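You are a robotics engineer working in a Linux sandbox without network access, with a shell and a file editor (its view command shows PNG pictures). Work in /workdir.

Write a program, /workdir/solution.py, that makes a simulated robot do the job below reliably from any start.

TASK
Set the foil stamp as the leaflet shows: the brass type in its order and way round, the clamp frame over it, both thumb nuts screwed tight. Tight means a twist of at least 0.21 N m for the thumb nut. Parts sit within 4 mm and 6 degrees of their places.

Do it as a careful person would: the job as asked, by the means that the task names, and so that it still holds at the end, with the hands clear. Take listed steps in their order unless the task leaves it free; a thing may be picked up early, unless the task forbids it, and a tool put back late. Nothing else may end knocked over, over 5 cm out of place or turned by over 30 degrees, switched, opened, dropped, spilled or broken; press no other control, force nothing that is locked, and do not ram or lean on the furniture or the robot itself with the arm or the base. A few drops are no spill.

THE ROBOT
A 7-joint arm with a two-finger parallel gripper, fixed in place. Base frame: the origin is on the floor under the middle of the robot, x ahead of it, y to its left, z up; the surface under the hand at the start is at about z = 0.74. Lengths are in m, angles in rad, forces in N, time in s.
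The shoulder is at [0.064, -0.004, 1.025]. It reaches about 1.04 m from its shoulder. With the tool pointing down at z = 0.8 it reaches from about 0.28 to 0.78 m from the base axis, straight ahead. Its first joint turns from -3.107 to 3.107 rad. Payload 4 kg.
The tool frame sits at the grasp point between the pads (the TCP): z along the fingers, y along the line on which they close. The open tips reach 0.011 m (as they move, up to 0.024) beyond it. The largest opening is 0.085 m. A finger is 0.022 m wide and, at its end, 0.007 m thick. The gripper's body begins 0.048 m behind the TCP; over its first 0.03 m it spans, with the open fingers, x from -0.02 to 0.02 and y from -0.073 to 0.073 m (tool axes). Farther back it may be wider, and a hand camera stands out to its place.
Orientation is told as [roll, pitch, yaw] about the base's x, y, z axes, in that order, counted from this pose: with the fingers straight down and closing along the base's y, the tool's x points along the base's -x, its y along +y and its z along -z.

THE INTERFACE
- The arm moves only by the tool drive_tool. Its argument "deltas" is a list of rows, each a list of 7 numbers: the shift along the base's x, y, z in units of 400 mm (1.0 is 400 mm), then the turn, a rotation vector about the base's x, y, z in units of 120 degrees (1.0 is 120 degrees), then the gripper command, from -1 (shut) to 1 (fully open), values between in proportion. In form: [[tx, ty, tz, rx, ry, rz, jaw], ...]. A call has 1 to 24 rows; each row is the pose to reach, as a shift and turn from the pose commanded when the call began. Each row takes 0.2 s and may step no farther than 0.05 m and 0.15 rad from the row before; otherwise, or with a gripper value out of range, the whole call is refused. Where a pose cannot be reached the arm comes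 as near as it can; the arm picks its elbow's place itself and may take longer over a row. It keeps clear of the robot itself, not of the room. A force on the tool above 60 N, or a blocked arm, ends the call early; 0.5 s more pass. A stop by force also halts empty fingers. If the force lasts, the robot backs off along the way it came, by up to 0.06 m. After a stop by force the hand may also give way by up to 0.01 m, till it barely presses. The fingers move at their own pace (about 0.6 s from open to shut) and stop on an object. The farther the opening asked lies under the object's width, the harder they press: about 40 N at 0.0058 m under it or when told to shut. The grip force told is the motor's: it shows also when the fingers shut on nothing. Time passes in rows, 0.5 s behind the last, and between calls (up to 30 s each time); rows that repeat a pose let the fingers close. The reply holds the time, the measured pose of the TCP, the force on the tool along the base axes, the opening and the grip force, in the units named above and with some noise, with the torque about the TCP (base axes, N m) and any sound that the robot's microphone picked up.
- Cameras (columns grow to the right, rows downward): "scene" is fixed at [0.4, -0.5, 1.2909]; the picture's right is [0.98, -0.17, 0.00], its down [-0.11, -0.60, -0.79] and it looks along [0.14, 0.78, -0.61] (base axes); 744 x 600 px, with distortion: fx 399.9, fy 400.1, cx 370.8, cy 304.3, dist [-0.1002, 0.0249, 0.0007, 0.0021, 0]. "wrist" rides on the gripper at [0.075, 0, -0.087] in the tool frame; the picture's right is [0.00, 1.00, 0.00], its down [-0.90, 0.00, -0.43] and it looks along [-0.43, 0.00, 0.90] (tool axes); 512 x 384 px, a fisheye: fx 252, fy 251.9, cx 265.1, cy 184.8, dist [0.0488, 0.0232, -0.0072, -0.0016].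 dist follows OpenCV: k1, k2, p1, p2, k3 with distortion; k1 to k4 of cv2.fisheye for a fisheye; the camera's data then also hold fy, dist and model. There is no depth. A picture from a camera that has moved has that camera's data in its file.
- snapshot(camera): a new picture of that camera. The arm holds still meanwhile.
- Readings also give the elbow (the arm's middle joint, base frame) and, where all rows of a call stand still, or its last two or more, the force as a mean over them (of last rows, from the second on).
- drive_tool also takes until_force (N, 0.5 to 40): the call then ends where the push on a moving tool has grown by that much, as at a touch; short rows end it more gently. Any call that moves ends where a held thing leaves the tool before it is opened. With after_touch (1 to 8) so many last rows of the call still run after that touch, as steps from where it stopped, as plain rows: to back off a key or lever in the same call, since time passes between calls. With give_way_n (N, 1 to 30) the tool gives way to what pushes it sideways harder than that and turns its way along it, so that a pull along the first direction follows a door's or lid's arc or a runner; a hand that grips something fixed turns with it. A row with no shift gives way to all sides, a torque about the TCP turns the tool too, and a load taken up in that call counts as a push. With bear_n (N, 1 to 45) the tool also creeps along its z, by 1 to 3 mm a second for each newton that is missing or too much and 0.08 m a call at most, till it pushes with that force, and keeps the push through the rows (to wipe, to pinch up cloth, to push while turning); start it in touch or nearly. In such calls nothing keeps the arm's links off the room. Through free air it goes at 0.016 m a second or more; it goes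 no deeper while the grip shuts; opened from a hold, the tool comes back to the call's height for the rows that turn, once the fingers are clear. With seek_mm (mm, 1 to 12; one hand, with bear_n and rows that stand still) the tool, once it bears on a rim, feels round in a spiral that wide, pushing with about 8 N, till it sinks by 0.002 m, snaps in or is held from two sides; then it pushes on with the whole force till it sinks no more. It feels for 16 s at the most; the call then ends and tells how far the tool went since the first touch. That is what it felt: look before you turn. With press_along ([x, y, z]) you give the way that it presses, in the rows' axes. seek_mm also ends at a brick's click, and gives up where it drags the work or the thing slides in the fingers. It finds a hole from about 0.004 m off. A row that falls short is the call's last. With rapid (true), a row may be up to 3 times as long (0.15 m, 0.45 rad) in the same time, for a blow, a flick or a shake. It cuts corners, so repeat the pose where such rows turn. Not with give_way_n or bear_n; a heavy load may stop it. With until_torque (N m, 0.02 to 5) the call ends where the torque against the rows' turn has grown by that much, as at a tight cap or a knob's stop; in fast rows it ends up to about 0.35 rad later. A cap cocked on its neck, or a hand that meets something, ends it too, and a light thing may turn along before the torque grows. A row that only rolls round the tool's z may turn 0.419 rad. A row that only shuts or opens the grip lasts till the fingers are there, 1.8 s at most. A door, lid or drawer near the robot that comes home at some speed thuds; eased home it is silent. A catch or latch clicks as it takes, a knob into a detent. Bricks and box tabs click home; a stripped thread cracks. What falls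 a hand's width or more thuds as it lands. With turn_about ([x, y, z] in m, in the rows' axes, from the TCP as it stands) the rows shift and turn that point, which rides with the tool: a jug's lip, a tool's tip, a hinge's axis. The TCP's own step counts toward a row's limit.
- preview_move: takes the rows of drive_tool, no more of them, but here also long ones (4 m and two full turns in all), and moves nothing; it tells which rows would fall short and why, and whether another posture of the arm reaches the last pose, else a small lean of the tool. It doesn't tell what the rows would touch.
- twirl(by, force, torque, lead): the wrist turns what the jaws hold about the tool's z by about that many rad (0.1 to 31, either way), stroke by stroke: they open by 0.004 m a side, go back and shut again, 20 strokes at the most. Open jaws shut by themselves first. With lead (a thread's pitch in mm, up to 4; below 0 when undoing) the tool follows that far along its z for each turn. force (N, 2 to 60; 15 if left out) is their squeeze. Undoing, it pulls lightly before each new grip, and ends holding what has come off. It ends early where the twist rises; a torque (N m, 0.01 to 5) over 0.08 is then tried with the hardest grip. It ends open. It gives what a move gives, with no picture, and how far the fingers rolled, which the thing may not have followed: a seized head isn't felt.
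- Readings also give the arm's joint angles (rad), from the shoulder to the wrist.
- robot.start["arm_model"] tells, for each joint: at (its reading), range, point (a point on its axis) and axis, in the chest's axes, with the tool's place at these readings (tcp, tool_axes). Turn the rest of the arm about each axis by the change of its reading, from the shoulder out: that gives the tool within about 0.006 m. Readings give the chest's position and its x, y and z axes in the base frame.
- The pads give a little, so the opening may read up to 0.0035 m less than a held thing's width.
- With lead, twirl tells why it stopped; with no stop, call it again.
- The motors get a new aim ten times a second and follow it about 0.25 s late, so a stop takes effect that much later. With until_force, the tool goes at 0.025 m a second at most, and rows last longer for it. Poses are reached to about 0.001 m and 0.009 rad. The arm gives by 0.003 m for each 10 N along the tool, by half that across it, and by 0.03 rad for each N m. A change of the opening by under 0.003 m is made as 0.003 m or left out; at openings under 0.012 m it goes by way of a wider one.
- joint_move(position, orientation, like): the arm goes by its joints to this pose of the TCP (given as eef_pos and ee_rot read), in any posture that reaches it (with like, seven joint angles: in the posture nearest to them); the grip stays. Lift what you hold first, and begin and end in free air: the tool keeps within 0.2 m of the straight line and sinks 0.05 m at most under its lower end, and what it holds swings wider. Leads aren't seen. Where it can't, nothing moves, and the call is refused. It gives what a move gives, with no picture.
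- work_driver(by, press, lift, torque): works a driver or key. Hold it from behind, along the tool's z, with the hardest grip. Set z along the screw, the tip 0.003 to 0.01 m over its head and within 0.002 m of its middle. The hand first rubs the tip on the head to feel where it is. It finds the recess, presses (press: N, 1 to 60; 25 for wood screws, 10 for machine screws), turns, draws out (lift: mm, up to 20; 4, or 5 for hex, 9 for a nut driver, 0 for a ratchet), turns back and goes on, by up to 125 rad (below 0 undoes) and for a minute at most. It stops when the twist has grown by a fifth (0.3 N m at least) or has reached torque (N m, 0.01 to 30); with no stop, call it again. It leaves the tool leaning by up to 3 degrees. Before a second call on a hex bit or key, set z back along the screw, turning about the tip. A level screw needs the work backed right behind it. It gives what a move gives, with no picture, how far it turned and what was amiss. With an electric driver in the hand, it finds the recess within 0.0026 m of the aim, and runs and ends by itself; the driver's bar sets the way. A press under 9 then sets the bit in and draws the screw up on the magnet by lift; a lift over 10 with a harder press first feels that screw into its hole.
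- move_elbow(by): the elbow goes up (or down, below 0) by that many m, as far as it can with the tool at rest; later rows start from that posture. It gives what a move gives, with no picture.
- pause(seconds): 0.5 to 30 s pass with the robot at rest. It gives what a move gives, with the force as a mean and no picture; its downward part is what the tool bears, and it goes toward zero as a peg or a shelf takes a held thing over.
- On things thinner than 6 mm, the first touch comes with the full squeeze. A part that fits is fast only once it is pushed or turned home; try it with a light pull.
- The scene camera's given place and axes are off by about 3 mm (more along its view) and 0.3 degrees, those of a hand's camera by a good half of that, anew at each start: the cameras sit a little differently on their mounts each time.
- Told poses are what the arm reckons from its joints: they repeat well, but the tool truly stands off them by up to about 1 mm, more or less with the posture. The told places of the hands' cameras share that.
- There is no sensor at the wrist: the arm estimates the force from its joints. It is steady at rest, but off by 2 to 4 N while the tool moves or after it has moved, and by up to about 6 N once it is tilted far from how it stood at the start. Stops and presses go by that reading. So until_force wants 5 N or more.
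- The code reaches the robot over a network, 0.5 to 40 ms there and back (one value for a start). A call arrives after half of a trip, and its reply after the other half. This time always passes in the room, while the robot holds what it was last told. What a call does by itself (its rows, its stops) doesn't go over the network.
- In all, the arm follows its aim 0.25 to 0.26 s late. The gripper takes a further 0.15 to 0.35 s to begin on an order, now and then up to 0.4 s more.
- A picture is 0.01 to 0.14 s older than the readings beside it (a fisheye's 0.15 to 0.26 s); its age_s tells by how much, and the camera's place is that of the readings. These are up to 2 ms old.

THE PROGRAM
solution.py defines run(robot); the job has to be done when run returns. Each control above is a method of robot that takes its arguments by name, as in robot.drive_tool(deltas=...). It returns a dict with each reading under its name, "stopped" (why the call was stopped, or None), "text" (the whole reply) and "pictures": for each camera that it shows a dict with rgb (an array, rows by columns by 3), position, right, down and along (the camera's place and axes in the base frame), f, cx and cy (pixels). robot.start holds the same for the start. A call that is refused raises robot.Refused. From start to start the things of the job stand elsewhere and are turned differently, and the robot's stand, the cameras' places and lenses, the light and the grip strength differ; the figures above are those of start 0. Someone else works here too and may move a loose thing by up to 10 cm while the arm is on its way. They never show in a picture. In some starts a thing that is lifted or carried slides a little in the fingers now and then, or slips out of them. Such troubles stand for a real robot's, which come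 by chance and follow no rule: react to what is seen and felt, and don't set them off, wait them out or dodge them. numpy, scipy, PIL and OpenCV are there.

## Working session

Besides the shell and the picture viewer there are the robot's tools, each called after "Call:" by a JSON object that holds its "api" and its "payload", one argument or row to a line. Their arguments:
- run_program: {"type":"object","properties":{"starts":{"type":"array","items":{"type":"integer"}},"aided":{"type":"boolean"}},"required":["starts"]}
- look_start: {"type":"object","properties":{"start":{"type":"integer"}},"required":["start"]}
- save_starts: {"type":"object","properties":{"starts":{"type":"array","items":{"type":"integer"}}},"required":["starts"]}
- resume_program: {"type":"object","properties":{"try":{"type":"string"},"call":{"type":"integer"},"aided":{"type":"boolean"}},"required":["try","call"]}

Start 0 reads:
time: 0.0
eef_pos: [0.3191, 0.2731, 1.0678]
ee_rot: [0.0, 0.0, 0.0]
force: [0.0, 0.0, 0.0]
wrist_torque: [0.0, 0.0, 0.0]
finger_gap: 0.0853
grasp_force: 0.0
joint angles: [0.787, 0.164, -0.026, 1.607, 0.003, 1.37, 2.328]
elbow: [0.112, 0.045, 1.4399]
chest position: [0.0001, -0.0, 1.0248]
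chest axes: [[1.0, 0.0, 0.0], [0.0, 1.0, 0.0], [0.0, 0.0, 1.0]]
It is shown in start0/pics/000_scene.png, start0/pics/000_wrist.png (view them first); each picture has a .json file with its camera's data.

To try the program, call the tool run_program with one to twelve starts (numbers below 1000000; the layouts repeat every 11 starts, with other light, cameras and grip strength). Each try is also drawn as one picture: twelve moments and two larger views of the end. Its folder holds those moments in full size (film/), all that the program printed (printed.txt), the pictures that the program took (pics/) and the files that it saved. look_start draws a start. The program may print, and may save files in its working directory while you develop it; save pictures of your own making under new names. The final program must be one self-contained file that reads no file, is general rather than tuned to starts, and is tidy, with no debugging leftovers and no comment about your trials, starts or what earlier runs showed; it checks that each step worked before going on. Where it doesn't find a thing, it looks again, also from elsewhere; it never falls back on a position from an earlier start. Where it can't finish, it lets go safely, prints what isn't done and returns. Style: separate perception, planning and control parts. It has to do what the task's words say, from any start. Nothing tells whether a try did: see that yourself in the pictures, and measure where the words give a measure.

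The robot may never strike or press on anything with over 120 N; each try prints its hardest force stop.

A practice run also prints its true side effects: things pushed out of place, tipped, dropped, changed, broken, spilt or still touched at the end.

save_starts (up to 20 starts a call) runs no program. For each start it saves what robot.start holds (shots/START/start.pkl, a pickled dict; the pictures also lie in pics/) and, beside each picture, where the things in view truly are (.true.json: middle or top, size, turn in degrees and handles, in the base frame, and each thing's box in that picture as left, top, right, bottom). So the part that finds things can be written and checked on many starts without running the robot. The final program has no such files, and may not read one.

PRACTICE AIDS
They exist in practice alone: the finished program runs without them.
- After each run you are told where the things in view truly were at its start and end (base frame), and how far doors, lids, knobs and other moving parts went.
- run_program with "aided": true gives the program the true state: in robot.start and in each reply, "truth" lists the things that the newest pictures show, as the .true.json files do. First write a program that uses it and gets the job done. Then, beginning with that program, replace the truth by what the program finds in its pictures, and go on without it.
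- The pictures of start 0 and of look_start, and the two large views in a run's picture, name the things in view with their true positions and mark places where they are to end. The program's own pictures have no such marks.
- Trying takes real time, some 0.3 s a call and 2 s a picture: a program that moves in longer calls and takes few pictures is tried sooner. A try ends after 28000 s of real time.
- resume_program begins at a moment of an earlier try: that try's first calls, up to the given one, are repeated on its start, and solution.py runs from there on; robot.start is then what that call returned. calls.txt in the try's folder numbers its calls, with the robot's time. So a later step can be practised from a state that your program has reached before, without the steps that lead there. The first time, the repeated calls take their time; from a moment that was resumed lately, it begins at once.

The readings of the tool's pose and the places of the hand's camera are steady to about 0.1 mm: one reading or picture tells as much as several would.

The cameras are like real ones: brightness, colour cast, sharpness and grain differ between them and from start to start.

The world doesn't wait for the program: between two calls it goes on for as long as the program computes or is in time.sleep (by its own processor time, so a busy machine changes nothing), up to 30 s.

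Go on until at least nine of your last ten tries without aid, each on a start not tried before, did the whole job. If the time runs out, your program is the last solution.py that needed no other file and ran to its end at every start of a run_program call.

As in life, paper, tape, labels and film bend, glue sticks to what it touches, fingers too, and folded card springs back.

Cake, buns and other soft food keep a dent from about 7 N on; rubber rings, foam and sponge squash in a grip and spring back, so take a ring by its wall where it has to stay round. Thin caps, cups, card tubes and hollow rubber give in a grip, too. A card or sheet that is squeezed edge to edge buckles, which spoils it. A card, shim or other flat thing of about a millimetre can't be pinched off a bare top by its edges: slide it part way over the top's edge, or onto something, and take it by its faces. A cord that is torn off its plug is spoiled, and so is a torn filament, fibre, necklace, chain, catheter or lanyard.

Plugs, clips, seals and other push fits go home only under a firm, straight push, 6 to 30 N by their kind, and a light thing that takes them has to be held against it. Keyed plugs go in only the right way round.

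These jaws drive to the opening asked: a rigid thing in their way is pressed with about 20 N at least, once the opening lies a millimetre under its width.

```bash
cd /workdir; ls -laR . | head -50; cat start0/pics/*.json; nproc; free -g; python3 -c "import cv2, scipy, numpy, sys; print(cv2.__version__, scipy.__version__, numpy.__version__, sys.version)"
```

```text
.:
total 16
drwxr-xr-x  4 agent agent 4096 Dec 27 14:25 .
drwxr-xr-x 22 root  root  4096 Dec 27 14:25 ..
drwxr-xr-x  2 agent agent 4096 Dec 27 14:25 pics
drwxr-xr-x  3 agent agent 4096 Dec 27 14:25 start0

./pics:
total 8
drwxr-xr-x 2 agent agent 4096 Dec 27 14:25 .
drwxr-xr-x 4 agent agent 4096 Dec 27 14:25 ..

./start0:
total 12
drwxr-xr-x 3 agent agent 4096 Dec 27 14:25 .
drwxr-xr-x 4 agent agent 4096 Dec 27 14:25 ..
drwxr-xr-x 2 agent agent 4096 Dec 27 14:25 pics

./start0/pics:
total 796
drwxr-xr-x 2 agent agent   4096 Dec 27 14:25 .
drwxr-xr-x 3 agent agent   4096 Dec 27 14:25 ..
-rw-r--r-- 1 agent agent    271 Jan  1  1970 000_scene.json
-rw-r--r-- 1 agent agent 513184 Jan  1  1970 000_scene.png
-rw-r--r-- 1 agent agent    268 Jan  1  1970 000_wrist.json
-rw-r--r-- 1 agent agent 280808 Jan  1  1970 000_wrist.png
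{"position": [0.4, -0.5, 1.2909], "right": [0.9849, -0.1733, 0.0], "down": [-0.1053, -0.5985, -0.7942], "along": [0.1376, 0.7822, -0.6076], "f": 399.9, "cx": 370.8, "cy": 304.3, "fy": 400.1, "dist": [-0.1002, 0.0249, 0.0007, 0.0021, 0], "model": "radial", "age_s": 0.033}{"position": [0.244, 0.2732, 1.1555], "right": [-0.0016, 1.0, 0.0012], "down": [0.903, 0.001, 0.4298], "along": [0.4298, 0.0017, -0.903], "f": 252.0, "cx": 265.1, "cy": 184.8, "fy": 251.9, "dist": [0.0488, 0.0232, -0.0072, -0.0016], "model": "fisheye", "age_s": 0.231}2
               total        used        free      shared  buff/cache   available
Mem:               3           0           3           0           0           3
Swap:              0           0           0
4.12.0 1.16.1 2.3.5 3.13.15 (main, Aug  5 2026, 12:25:43) [GCC 15.3.0]
```

View /workdir/start0/pics/000_scene.png

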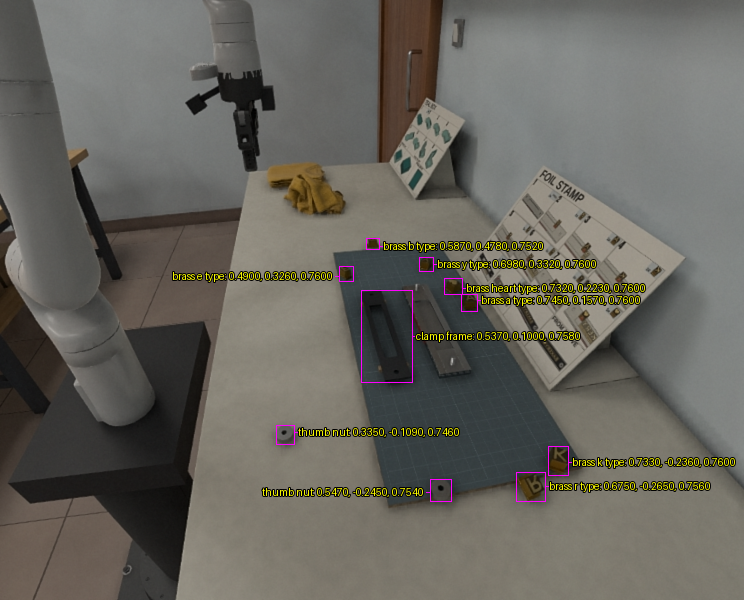

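View /workdir/start0/pics/000_wrist.png

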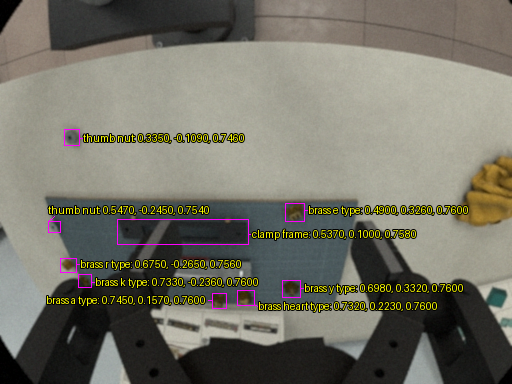

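Call:
{"api": "save_starts", "payload": {
  "starts": [0,1,2,3,4,5,6,7,8,9,10,11,12,13,14,15,16,17,18,19]
}}

```text
shots/0: start.pkl, pics/000_scene.true.json, pics/000_wrist.true.json
shots/1: start.pkl, pics/000_scene.true.json, pics/000_wrist.true.json
shots/2: start.pkl, pics/000_scene.true.json, pics/000_wrist.true.json
shots/3: start.pkl, pics/000_scene.true.json, pics/000_wrist.true.json
shots/4: start.pkl, pics/000_scene.true.json, pics/000_wrist.true.json
shots/5: start.pkl, pics/000_scene.true.json, pics/000_wrist.true.json
shots/6: start.pkl, pics/000_scene.true.json, pics/000_wrist.true.json
shots/7: start.pkl, pics/000_scene.true.json, pics/000_wrist.true.json
shots/8: start.pkl, pics/000_scene.true.json, pics/000_wrist.true.json
shots/9: start.pkl, pics/000_scene.true.json, pics/000_wrist.true.json
shots/10: start.pkl, pics/000_scene.true.json, pics/000_wrist.true.json
shots/11: start.pkl, pics/000_scene.true.json, pics/000_wrist.true.json
shots/12: start.pkl, pics/000_scene.true.json, pics/000_wrist.true.json
shots/13: start.pkl, pics/000_scene.true.json, pics/000_wrist.true.json
shots/14: start.pkl, pics/000_scene.true.json, pics/000_wrist.true.json
shots/15: start.pkl, pics/000_scene.true.json, pics/000_wrist.true.json
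shots/16: start.pkl, pics/000_scene.true.json, pics/000_wrist.true.json
shots/17: start.pkl, pics/000_scene.true.json, pics/000_wrist.true.json
shots/18: start.pkl, pics/000_scene.true.json, pics/000_wrist.true.json
shots/19: start.pkl, pics/000_scene.true.json, pics/000_wrist.true.json
```

```bash
cd /workdir; ls -R shots/0; cat shots/0/pics/000_scene.true.json; echo; python3 -c "
import pickle
d=pickle.load(open('shots/0/start.pkl','rb'))
for k,v in d.items():
    if k=='pictures':
        for c,p in v.items(): print(c,{a:(b if a!='rgb' else b.shape) for a,b in p.items()})
    else: print(k,v)
"
```

```text
shots/0:
pics
start.pkl

shots/0/pics:
000_scene.json
000_scene.png
000_scene.true.json
000_wrist.json
000_wrist.png
000_wrist.true.json
{"time_s": 0.0, "things": [{"name": "brass heart type", "centre": [0.732, 0.223, 0.76], "size": [0.027, 0.033, 0.024], "yaw": 112.0, "tilt": 0, "foot_top_z": [0.748, 0.772], "box": [444, 278, 462, 294]}, {"name": "brass y type", "centre": [0.698, 0.332, 0.76], "size": [0.024, 0.033, 0.024], "yaw": 139.0, "tilt": 0, "foot_top_z": [0.748, 0.772], "box": [419, 257, 433, 271]}, {"name": "brass r type", "centre": [0.675, -0.265, 0.756], "size": [0.021, 0.033, 0.024], "yaw": -169.0, "tilt": 18, "foot_top_z": [0.74, 0.772], "box": [516, 472, 545, 501]}, {"name": "brass e type", "centre": [0.49, 0.326, 0.76], "size": [0.018, 0.033, 0.024], "yaw": -152.0, "tilt": 0, "foot_top_z": [0.748, 0.772], "box": [339, 266, 353, 281]}, {"name": "brass k type", "centre": [0.733, -0.236, 0.76], "size": [0.022, 0.033, 0.024], "yaw": 148.0, "tilt": 0, "foot_top_z": [0.748, 0.772], "box": [548, 446, 568, 475]}, {"name": "brass a type", "centre": [0.745, 0.157, 0.76], "size": [0.026, 0.033, 0.024], "yaw": -6.0, "tilt": 0, "foot_top_z": [0.748, 0.772], "box":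 [461, 294, 477, 311]}, {"name": "brass b type", "centre": [0.587, 0.478, 0.752], "size": [0.02, 0.033, 0.024], "yaw": -92.0, "tilt": 0, "foot_top_z": [0.74, 0.764], "box": [366, 238, 379, 249]}, {"name": "clamp frame", "centre": [0.537, 0.1, 0.758], "size": [0.272, 0.048, 0.005], "yaw": -90.0, "tilt": 0, "foot_top_z": [0.756, 0.761], "box": [361, 290, 412, 382]}, {"name": "thumb nut", "centre": [0.547, -0.245, 0.754], "size": [0.028, 0.028, 0.012], "yaw": -69.0, "tilt": 0, "foot_top_z": [0.748, 0.76], "box": [430, 479, 451, 501]}, {"name": "thumb nut", "centre": [0.335, -0.109, 0.746], "size": [0.028, 0.028, 0.012], "yaw": 108.0, "tilt": 0, "foot_top_z": [0.74, 0.752], "box": [276, 425, 294, 444]}]}
stopped None
text time: 0.0
eef_pos: [0.3191, 0.2731, 1.0678]
ee_rot: [0.0, 0.0, 0.0]
force: [0.0, 0.0, 0.0]
wrist_torque: [0.0, 0.0, 0.0]
finger_gap: 0.0853
grasp_force: 0.0
joint angles: [0.787, 0.164, -0.026, 1.607, 0.003, 1.37, 2.328]
elbow: [0.112, 0.045, 1.4399]
chest position: [0.0001, -0.0, 1.0248]
chest axes: [[1.0, 0.0, 0.0], [0.0, 1.0, 0.0], [0.0, 0.0, 1.0]]
time 0.0
eef_pos [0.3191, 0.2731, 1.0678]
ee_rot [0.0, 0.0, 0.0]
force [0.0, 0.0, 0.0]
wrist_torque [0.0, 0.0, 0.0]
finger_gap 0.0853
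grasp_force 0.0
joint angles [0.787, 0.164, -0.026, 1.607, 0.003, 1.37, 2.328]
elbow [0.112, 0.045, 1.4399]
chest position [0.0001, -0.0, 1.0248]
chest axes [[1.0, 0.0, 0.0], [0.0, 1.0, 0.0], [0.0, 0.0, 1.0]]
scene {'position': array([ 0.4   , -0.5   ,  1.2909]), 'right': array([ 0.9849, -0.1733,  0.    ]), 'down': array([-0.1053, -0.5985, -0.7942]), 'along': array([ 0.1376,  0.7822, -0.6076]), 'f': 399.9, 'cx': 370.8, 'cy': 304.3, 'fy': 400.1, 'dist': array([-0.1002,  0.0249,  0.0007,  0.0021,  0.    ]), 'model': 'radial', 'age_s': 0.033, 'rgb': (600, 744, 3)}
wrist {'position': array([0.244 , 0.2732, 1.1555]), 'right': array([-0.0016,  1.    ,  0.0012]), 'down': array([0.903 , 0.001 , 0.4298]), 'along': array([ 0.4298,  0.0017, -0.903 ]), 'f': 252.0, 'cx': 265.1, 'cy': 184.8, 'fy': 251.9, 'dist': array([ 0.0488,  0.0232, -0.0072, -0.0016]), 'model': 'fisheye', 'age_s': 0.231, 'rgb': (384, 512, 3)}
arm_model {'at': [0.78627, 0.16458, -0.02618, 1.60692, 0.00384, 1.37061, 2.32897], 'range': [[-3.05433, 3.05433], [-2.19911, 2.19911], [-3.05433, 3.05433], [0.03491, 2.53073], [-3.05433, 3.05433], [-2.04204, 2.04204], [-3.05433, 3.05433]], 'point': [[0.06, 0.0, -0.1284], [0.0638, -0.0038, 0.0], [0.0927, 0.0161, 0.2075], [0.1124, 0.0449, 0.4151], [0.2482, 0.1976, 0.3736], [0.3194, 0.2731, 0.3525], [0.3191, 0.2732, 0.185]], 'axis': [[0.0, 0.0, 1.0], [-0.7077, 0.7065, 0.0], [-0.1157, -0.1159, -0.9865], [-0.7257, 0.688, 0.0043], [-0.6736, -0.7117, 0.1993], [-0.7262, 0.6875, 0.0005], [0.0006, 0.0, 1.0]], 'slides': [False, False, False, False, False, False, False], 'tcp': [0.3191, 0.2732, 0.043], 'tool_axes': [[-1.0, -0.0001, 0.0006], [-0.0001, 1.0, 0.0], [-0.0006, 0.0, -1.0]]}
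```

```bash
cd /workdir; python3 -c "
import json,pickle
for s in range(13):
    d=json.load(open(f'shots/{s}/pics/000_scene.true.json'))
    st=pickle.load(open(f'shots/{s}/start.pkl','rb'))
    print('==',s, st['eef_pos'], st['ee_rot'], st['chest position'], st['pictures']['scene']['position'],st['pictures']['scene']['rgb'].shape,st['pictures']['wrist']['rgb'].shape,st['pictures']['wrist']['f'])
    for t in d['things']: print('  ',t['name'],t['centre'],t['size'],t['yaw'],t['tilt'],t['foot_top_z'], {k:v for k,v in t.items() if k not in ('name','centre','size','yaw','tilt','foot_top_z','box')})
"
python3 -c "
import cv2,numpy as np
ims=[cv2.imread(f'/workdir/shots/{s}/pics/000_scene.png') for s in range(12)]
ims=[cv2.resize(i,(744,600)) for i in ims]
cv2.imwrite('/tmp/a.png',np.vstack([np.hstack(ims[0:2]),np.hstack(ims[2:4])]))
cv2.imwrite('/tmp/b.png',np.vstack([np.hstack(ims[4:6]),np.hstack(ims[6:8])]))
cv2.imwrite('/tmp/c.png',np.vstack([np.hstack(ims[8:10]),np.hstack(ims[10:12])]))
im=ims[0][150:420,450:720]
cv2.imwrite('/tmp/d.png',cv2.resize(im,None,fx=4,fy=4,interpolation=cv2.INTER_CUBIC))
"
```

```text
== 0 [0.3191, 0.2731, 1.0678] [0.0, 0.0, 0.0] [0.0001, -0.0, 1.0248] [ 0.4    -0.5     1.2909] (600, 744, 3) (384, 512, 3) 252.0
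   brass heart type [0.732, 0.223, 0.76] [0.027, 0.033, 0.024] 112.0 0 [0.748, 0.772] {}
   brass y type [0.698, 0.332, 0.76] [0.024, 0.033, 0.024] 139.0 0 [0.748, 0.772] {}
   brass r type [0.675, -0.265, 0.756] [0.021, 0.033, 0.024] -169.0 18 [0.74, 0.772] {}
   brass e type [0.49, 0.326, 0.76] [0.018, 0.033, 0.024] -152.0 0 [0.748, 0.772] {}
   brass k type [0.733, -0.236, 0.76] [0.022, 0.033, 0.024] 148.0 0 [0.748, 0.772] {}
   brass a type [0.745, 0.157, 0.76] [0.026, 0.033, 0.024] -6.0 0 [0.748, 0.772] {}
   brass b type [0.587, 0.478, 0.752] [0.02, 0.033, 0.024] -92.0 0 [0.74, 0.764] {}
   clamp frame [0.537, 0.1, 0.758] [0.272, 0.048, 0.005] -90.0 0 [0.756, 0.761] {}
   thumb nut [0.547, -0.245, 0.754] [0.028, 0.028, 0.012] -69.0 0 [0.748, 0.76] {}
   thumb nut [0.335, -0.109, 0.746] [0.028, 0.028, 0.012] 108.0 0 [0.74, 0.752] {}
== 1 [0.4559, -0.0588, 1.0879] [0.0, -0.002, 0.0] [0.0002, 0.0, 1.0249] [0.22   0.5    1.2909] (600, 744, 3) (384, 512, 3) 252.0
   brass heart type [0.752, 0.139, 0.76] [0.027, 0.033, 0.024] -81.0 0 [0.748, 0.772] {}
   brass y type [0.699, 0.388, 0.76] [0.024, 0.033, 0.024] -142.0 0 [0.748, 0.772] {}
   brass r type [0.755, -0.178, 0.76] [0.021, 0.033, 0.024] -55.0 0 [0.748, 0.772] {}
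   brass e type [0.556, 0.42, 0.76] [0.018, 0.033, 0.024] 126.0 0 [0.748, 0.772] {}
   brass k type [0.585, -0.235, 0.76] [0.022, 0.033, 0.024] -44.0 0 [0.748, 0.772] {}
   brass a type [0.743, 0.052, 0.76] [0.026, 0.033, 0.024] 13.0 0 [0.748, 0.772] {}
   brass b type [0.607, 0.432, 0.76] [0.02, 0.033, 0.024] 123.0 0 [0.748, 0.772] {}
   clamp frame [0.537, 0.1, 0.758] [0.272, 0.048, 0.005] -90.0 0 [0.756, 0.761] {}
   thumb nut [0.395, -0.084, 0.746] [0.028, 0.028, 0.012] 82.0 0 [0.74, 0.752] {}
   thumb nut [0.495, -0.09, 0.754] [0.028, 0.028, 0.012] -46.0 0 [0.748, 0.76] {}
   type work board [0.622, 0.1, 0.748] [0.7, 0.3, 0.016] -90.0 0 [0.74, 0.756] {}
   type holder [0.642, 0.1, 0.763] [0.28, 0.06, 0.03] -90.0 0 [0.748, 0.778] {}
== 2 [0.4065, -0.3618, 0.9911] [0.0, 0.0, -0.001] [0.0, -0.0, 1.0249] [0.4   0.65  1.291] (600, 744, 3) (384, 512, 3) 252.0
   brass heart type [0.728, 0.075, 0.76] [0.027, 0.033, 0.024] 6.0 0 [0.748, 0.772] {}
   brass y type [0.584, 0.283, 0.76] [0.024, 0.033, 0.024] -20.0 0 [0.748, 0.772] {}
   brass r type [0.696, -0.235, 0.76] [0.021, 0.033, 0.024] -117.0 0 [0.748, 0.772] {}
   brass e type [0.549, 0.347, 0.76] [0.018, 0.033, 0.024] -170.0 0 [0.748, 0.772] {}
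   brass k type [0.574, -0.238, 0.76] [0.022, 0.033, 0.024] -99.0 0 [0.748, 0.772] {}
   brass a type [0.589, -0.112, 0.76] [0.026, 0.033, 0.024] 148.0 0 [0.748, 0.772] {}
   brass b type [0.713, 0.413, 0.76] [0.02, 0.033, 0.024] 166.0 0 [0.748, 0.772] {}
   clamp frame [0.537, 0.1, 0.758] [0.272, 0.048, 0.005] -90.0 0 [0.756, 0.761] {}
   thumb nut [0.343, -0.035, 0.746] [0.028, 0.028, 0.012] -93.0 0 [0.74, 0.752] {}
   thumb nut [0.422, -0.141, 0.746] [0.028, 0.028, 0.012] -139.0 0 [0.74, 0.752] {}
== 3 [0.4376, 0.2331, 1.0713] [-0.002, 0.0, 0.003] [0.0001, 0.0001, 1.025] [0.05   0.65   1.2909] (600, 744, 3) (384, 512, 3) 252.0
   brass heart type [0.734, 0.222, 0.76] [0.027, 0.033, 0.024] 178.0 0 [0.748, 0.772] {}
   brass y type [0.755, 0.335, 0.76] [0.024, 0.033, 0.024] -18.0 0 [0.748, 0.772] {}
   brass r type [0.677, -0.224, 0.76] [0.021, 0.033, 0.024] 94.0 0 [0.748, 0.772] {}
   brass e type [0.423, 0.271, 0.752] [0.018, 0.033, 0.024] -104.0 0 [0.74, 0.764] {}
   brass k type [0.675, -0.171, 0.76] [0.022, 0.033, 0.024] 24.0 0 [0.748, 0.772] {}
   brass a type [0.748, -0.039, 0.76] [0.026, 0.033, 0.024] -13.0 0 [0.748, 0.772] {}
   brass b type [0.629, 0.431, 0.76] [0.02, 0.033, 0.024] -179.0 0 [0.748, 0.772] {}
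   clamp frame [0.537, 0.1, 0.758] [0.272, 0.048, 0.005] -90.0 0 [0.756, 0.761] {}
   thumb nut [0.511, -0.075, 0.754] [0.028, 0.028, 0.012] 170.0 0 [0.748, 0.76] {}
   thumb nut [0.468, -0.199, 0.752] [0.028, 0.028, 0.012] -41.0 47 [0.734, 0.771] {}
   type work board [0.622, 0.1, 0.748] [0.7, 0.3, 0.016] -90.0 0 [0.74, 0.756] {}
   type holder [0.642, 0.1, 0.763] [0.28, 0.06, 0.03] -90.0 0 [0.748, 0.778] {}
== 4 [0.4445, -0.1172, 1.0877] [0.0, 0.0, 0.002] [0.0, 0.0, 1.0248] [0.05   0.65   1.2909] (600, 744, 3) (384, 512, 3) 252.0
   brass heart type [0.735, 0.199, 0.76] [0.027, 0.033, 0.024] 162.0 0 [0.748, 0.772] {}
   brass y type [0.598, 0.368, 0.76] [0.024, 0.033, 0.024] 91.0 0 [0.748, 0.772] {}
   brass r type [0.621, -0.264, 0.76] [0.021, 0.033, 0.024] 170.0 0 [0.748, 0.772] {}
   brass e type [0.552, 0.413, 0.756] [0.018, 0.033, 0.024] -141.0 17 [0.74, 0.773] {}
   brass k type [0.581, -0.187, 0.76] [0.022, 0.033, 0.024] 107.0 0 [0.748, 0.772] {}
   brass a type [0.746, -0.095, 0.76] [0.026, 0.033, 0.024] -121.0 0 [0.748, 0.772] {}
   brass b type [0.714, 0.342, 0.76] [0.02, 0.033, 0.024] -148.0 0 [0.748, 0.772] {}
   clamp frame [0.537, 0.05, 0.758] [0.272, 0.048, 0.005] -90.0 0 [0.756, 0.761] {}
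   thumb nut [0.554, -0.284, 0.754] [0.028, 0.028, 0.012] 2.0 0 [0.748, 0.76] {}
   thumb nut [0.386, -0.165, 0.746] [0.028, 0.028, 0.012] 73.0 0 [0.74, 0.752] {}
   type work board [0.622, 0.05, 0.748] [0.7, 0.3, 0.016] -90.0 0 [0.74, 0.756] {}
   type holder [0.642, 0.05, 0.763] [0.28, 0.06, 0.03] -90.0 0 [0.748, 0.778] {}
== 5 [0.4576, 0.0445, 1.0778] [0.0, 0.0, 0.0] [0.0001, 0.0001, 1.0249] [ 0.22  -0.65   1.451] (600, 744, 3) (384, 512, 3) 252.0
   brass heart type [0.597, 0.089, 0.76] [0.027, 0.033, 0.024] -149.0 0 [0.748, 0.772] {}
   brass y type [0.626, 0.228, 0.76] [0.024, 0.033, 0.024] 14.0 0 [0.748, 0.772] {}
   brass r type [0.612, -0.359, 0.76] [0.021, 0.033, 0.024] -18.0 0 [0.748, 0.772] {}
   brass e type [0.55, 0.283, 0.752] [0.018, 0.033, 0.024] -125.0 0 [0.74, 0.764] {}
   brass k type [0.736, -0.367, 0.76] [0.022, 0.033, 0.024] -7.0 0 [0.748, 0.772] {}
   brass a type [0.727, -0.07, 0.76] [0.026, 0.033, 0.024] 163.0 0 [0.748, 0.772] {}
   brass b type [0.719, 0.277, 0.75] [0.02, 0.033, 0.024] 86.0 90 [0.74, 0.759] {}
   clamp frame [0.537, -0.1, 0.758] [0.272, 0.048, 0.005] -90.0 0 [0.756, 0.761] {}
   thumb nut [0.543, -0.492, 0.746] [0.028, 0.028, 0.012] 123.0 0 [0.74, 0.752] {}
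   thumb nut [0.507, -0.44, 0.754] [0.028, 0.028, 0.012] -16.0 0 [0.748, 0.76] {}
   type work board [0.622, -0.1, 0.748] [0.7, 0.3, 0.016] -90.0 0 [0.74, 0.756] {}
   type holder [0.642, -0.1, 0.763] [0.28, 0.06, 0.03] -90.0 0 [0.748, 0.778] {}
== 6 [0.3632, -0.2818, 1.0299] [0.0, 0.0, 0.0] [-0.0, 0.0001, 1.0248] [0.4    0.65   1.2909] (600, 744, 3) (384, 512, 3) 252.0
   brass heart type [0.739, 0.231, 0.76] [0.027, 0.033, 0.024] 101.0 0 [0.748, 0.772] {}
   brass y type [0.741, 0.366, 0.76] [0.024, 0.033, 0.024] -9.0 0 [0.748, 0.772] {}
   brass r type [0.746, -0.192, 0.76] [0.021, 0.033, 0.024] 162.0 0 [0.748, 0.772] {}
   brass e type [0.602, 0.34, 0.76] [0.018, 0.033, 0.024] -90.0 0 [0.748, 0.772] {}
   brass k type [0.788, -0.245, 0.76] [0.022, 0.033, 0.024] -159.0 0 [0.748, 0.772] {}
   brass a type [0.699, -0.126, 0.76] [0.026, 0.033, 0.024] 180.0 0 [0.748, 0.772] {}
   brass b type [0.629, 0.378, 0.76] [0.02, 0.033, 0.024] 71.0 0 [0.748, 0.772] {}
   clamp frame [0.587, 0.05, 0.758] [0.272, 0.048, 0.005] -90.0 0 [0.756, 0.761] {}
   thumb nut [0.62, -0.335, 0.746] [0.028, 0.028, 0.012] -79.0 0 [0.74, 0.752] {}
   thumb nut [0.537, -0.18, 0.754] [0.028, 0.028, 0.012] -135.0 0 [0.748, 0.76] {}
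== 7 [0.3229, 0.3197, 0.9972] [0.002, 0.002, 0.0] [0.0001, -0.0001, 1.0249] [ 0.05  -0.65   1.451] (600, 744, 3) (384, 512, 3) 252.0
   brass heart type [0.72, 0.289, 0.76] [0.027, 0.033, 0.024] -172.0 0 [0.748, 0.772] {}
   brass y type [0.638, 0.407, 0.76] [0.024, 0.033, 0.024] 33.0 0 [0.748, 0.772] {}
   brass r type [0.613, -0.182, 0.76] [0.021, 0.033, 0.024] 104.0 0 [0.748, 0.772] {}
   brass e type [0.515, 0.283, 0.76] [0.018, 0.033, 0.024] 41.0 0 [0.748, 0.772] {}
   brass k type [0.656, -0.279, 0.752] [0.022, 0.033, 0.024] -136.0 0 [0.74, 0.764] {}
   brass a type [0.755, -0.079, 0.76] [0.026, 0.033, 0.024] -23.0 0 [0.748, 0.772] {}
   brass b type [0.624, 0.331, 0.76] [0.02, 0.033, 0.024] -69.0 0 [0.748, 0.772] {}
   clamp frame [0.537, 0.1, 0.758] [0.272, 0.048, 0.005] -90.0 0 [0.756, 0.761] {}
   thumb nut [0.549, -0.069, 0.754] [0.028, 0.028, 0.012] 150.0 0 [0.748, 0.76] {}
   thumb nut [0.482, -0.203, 0.754] [0.028, 0.028, 0.012] 89.0 0 [0.748, 0.76] {}
   type work board [0.622, 0.1, 0.748] [0.7, 0.3, 0.016] -90.0 0 [0.74, 0.756] {}
== 8 [0.511, -0.0647, 1.0035] [0.0, 0.0, 0.0] [-0.0, 0.0001, 1.0247] [0.22   0.65   1.2909] (600, 744, 3) (384, 512, 3) 252.0
   brass heart type [0.708, 0.058, 0.76] [0.027, 0.033, 0.024] 147.0 0 [0.748, 0.772] {}
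   brass y type [0.676, 0.383, 0.752] [0.024, 0.033, 0.024] 125.0 0 [0.74, 0.764] {}
   brass r type [0.58, -0.222, 0.76] [0.021, 0.033, 0.024] -40.0 0 [0.748, 0.772] {}
   brass e type [0.488, 0.207, 0.76] [0.018, 0.033, 0.024] -174.0 0 [0.748, 0.772] {}
   brass k type [0.704, -0.237, 0.76] [0.022, 0.033, 0.024] 89.0 0 [0.748, 0.772] {}
   brass a type [0.735, -0.017, 0.76] [0.026, 0.033, 0.024] 145.0 0 [0.748, 0.772] {}
   brass b type [0.602, 0.334, 0.76] [0.02, 0.033, 0.024] 106.0 0 [0.748, 0.772] {}
   clamp frame [0.537, 0.0, 0.758] [0.272, 0.048, 0.005] -90.0 0 [0.756, 0.761] {}
   thumb nut [0.474, -0.374, 0.746] [0.028, 0.028, 0.012] -28.0 0 [0.74, 0.752] {}
   thumb nut [0.361, -0.273, 0.746] [0.028, 0.028, 0.012] -57.0 0 [0.74, 0.752] {}
   type holder [0.642, 0.0, 0.763] [0.28, 0.06, 0.03] -90.0 0 [0.748, 0.778] {}
   type work board [0.622, 0.0, 0.748] [0.7, 0.3, 0.016] -90.0 0 [0.74, 0.756] {}
   foil stamp leaflet [0.891, -0.01, 0.873] [0.42, 0.193, 0.265] -88.0 0 [0.74, 1.005] {}
== 9 [0.4441, 0.1534, 1.0936] [0.0, -0.002, 0.002] [-0.0, -0.0001, 1.025] [ 0.22  -0.5    1.451] (600, 744, 3) (384, 512, 3) 252.0
   brass heart type [0.783, 0.195, 0.76] [0.027, 0.033, 0.024] 65.0 0 [0.748, 0.772] {}
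   brass y type [0.648, 0.444, 0.752] [0.024, 0.033, 0.024] 122.0 0 [0.74, 0.764] {}
   brass r type [0.704, -0.188, 0.76] [0.021, 0.033, 0.024] -86.0 0 [0.748, 0.772] {}
   brass e type [0.494, 0.27, 0.749] [0.018, 0.033, 0.024] 166.0 90 [0.74, 0.758] {}
   brass k type [0.67, -0.277, 0.76] [0.022, 0.033, 0.024] -45.0 0 [0.748, 0.772] {}
   brass a type [0.778, 0.083, 0.76] [0.026, 0.033, 0.024] 71.0 0 [0.748, 0.772] {}
   brass b type [0.688, 0.278, 0.76] [0.02, 0.033, 0.024] 99.0 0 [0.748, 0.772] {}
   clamp frame [0.587, 0.05, 0.758] [0.272, 0.048, 0.005] -90.0 0 [0.756, 0.761] {}
   thumb nut [0.45, -0.039, 0.746] [0.028, 0.028, 0.012] 61.0 0 [0.74, 0.752] {}
   thumb nut [0.523, -0.119, 0.754] [0.028, 0.028, 0.012] 140.0 0 [0.748, 0.76] {}
   type work board [0.672, 0.05, 0.748] [0.7, 0.3, 0.016] -90.0 0 [0.74, 0.756] {}
   type holder [0.692, 0.05, 0.763] [0.28, 0.06, 0.03] -90.0 0 [0.748, 0.778] {}
== 10 [0.3868, -0.3605, 1.0199] [0.0, 0.0, 0.0] [-0.0, -0.0, 1.0247] [0.22   0.5    1.2909] (600, 744, 3) (384, 512, 3) 252.0
   brass heart type [0.752, 0.117, 0.76] [0.027, 0.033, 0.024] -4.0 0 [0.748, 0.772] {}
   brass y type [0.689, 0.32, 0.76] [0.024, 0.033, 0.024] 126.0 0 [0.748, 0.772] {}
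   brass r type [0.634, -0.227, 0.76] [0.021, 0.033, 0.024] 162.0 0 [0.748, 0.772] {}
   brass e type [0.545, 0.168, 0.76] [0.018, 0.033, 0.024] -84.0 0 [0.748, 0.772] {}
   brass k type [0.769, -0.283, 0.76] [0.022, 0.033, 0.024] -157.0 0 [0.748, 0.772] {}
   brass a type [0.771, 0.062, 0.76] [0.026, 0.033, 0.024] 170.0 0 [0.748, 0.772] {}
   brass b type [0.751, 0.242, 0.76] [0.02, 0.033, 0.024] -111.0 0 [0.748, 0.772] {}
   clamp frame [0.587, 0.0, 0.758] [0.272, 0.048, 0.005] -90.0 0 [0.756, 0.761] {}
   thumb nut [0.563, -0.284, 0.754] [0.028, 0.028, 0.012] 140.0 0 [0.748, 0.76] {}
   thumb nut [0.497, -0.171, 0.746] [0.028, 0.028, 0.012] -30.0 0 [0.74, 0.752] {}
== 11 [0.4006, -0.2251, 1.0945] [0.0, 0.003, 0.002] [-0.0001, -0.0001, 1.0247] [0.4    0.5    1.2909] (600, 744, 3) (384, 512, 3) 252.0
   brass heart type [0.732, 0.223, 0.76] [0.027, 0.033, 0.024] 112.0 0 [0.748, 0.772] {}
   brass y type [0.698, 0.332, 0.76] [0.024, 0.033, 0.024] 139.0 0 [0.748, 0.772] {}
   brass r type [0.675, -0.265, 0.756] [0.021, 0.033, 0.024] -169.0 18 [0.74, 0.772] {}
   brass e type [0.49, 0.326, 0.76] [0.018, 0.033, 0.024] -152.0 0 [0.748, 0.772] {}
   brass k type [0.733, -0.236, 0.76] [0.022, 0.033, 0.024] 148.0 0 [0.748, 0.772] {}
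   brass a type [0.745, 0.157, 0.76] [0.026, 0.033, 0.024] -6.0 0 [0.748, 0.772] {}
   brass b type [0.587, 0.478, 0.752] [0.02, 0.033, 0.024] -92.0 0 [0.74, 0.764] {}
   clamp frame [0.537, 0.1, 0.758] [0.272, 0.048, 0.005] -90.0 0 [0.756, 0.761] {}
   thumb nut [0.547, -0.245, 0.754] [0.028, 0.028, 0.012] -69.0 0 [0.748, 0.76] {}
   thumb nut [0.335, -0.108, 0.746] [0.028, 0.028, 0.012] 108.0 0 [0.74, 0.752] {}
== 12 [0.3281, 0.3224, 1.0788] [0.002, -0.002, 0.002] [-0.0001, 0.0, 1.0248] [ 0.05   -0.65    1.4509] (600, 744, 3) (384, 512, 3) 252.0
   brass heart type [0.752, 0.139, 0.76] [0.027, 0.033, 0.024] -81.0 0 [0.748, 0.772] {}
   brass y type [0.699, 0.388, 0.76] [0.024, 0.033, 0.024] -142.0 0 [0.748, 0.772] {}
   brass r type [0.755, -0.178, 0.76] [0.021, 0.033, 0.024] -55.0 0 [0.748, 0.772] {}
   brass e type [0.556, 0.42, 0.76] [0.018, 0.033, 0.024] 126.0 0 [0.748, 0.772] {}
   brass k type [0.585, -0.235, 0.76] [0.022, 0.033, 0.024] -44.0 0 [0.748, 0.772] {}
   brass a type [0.743, 0.052, 0.76] [0.026, 0.033, 0.024] 13.0 0 [0.748, 0.772] {}
   brass b type [0.607, 0.432, 0.76] [0.02, 0.033, 0.024] 123.0 0 [0.748, 0.772] {}
   clamp frame [0.537, 0.1, 0.758] [0.272, 0.048, 0.005] -90.0 0 [0.756, 0.761] {}
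   thumb nut [0.395, -0.084, 0.746] [0.028, 0.028, 0.012] 82.0 0 [0.74, 0.752] {}
   thumb nut [0.495, -0.09, 0.754] [0.028, 0.028, 0.012] -46.0 0 [0.748, 0.76] {}
```

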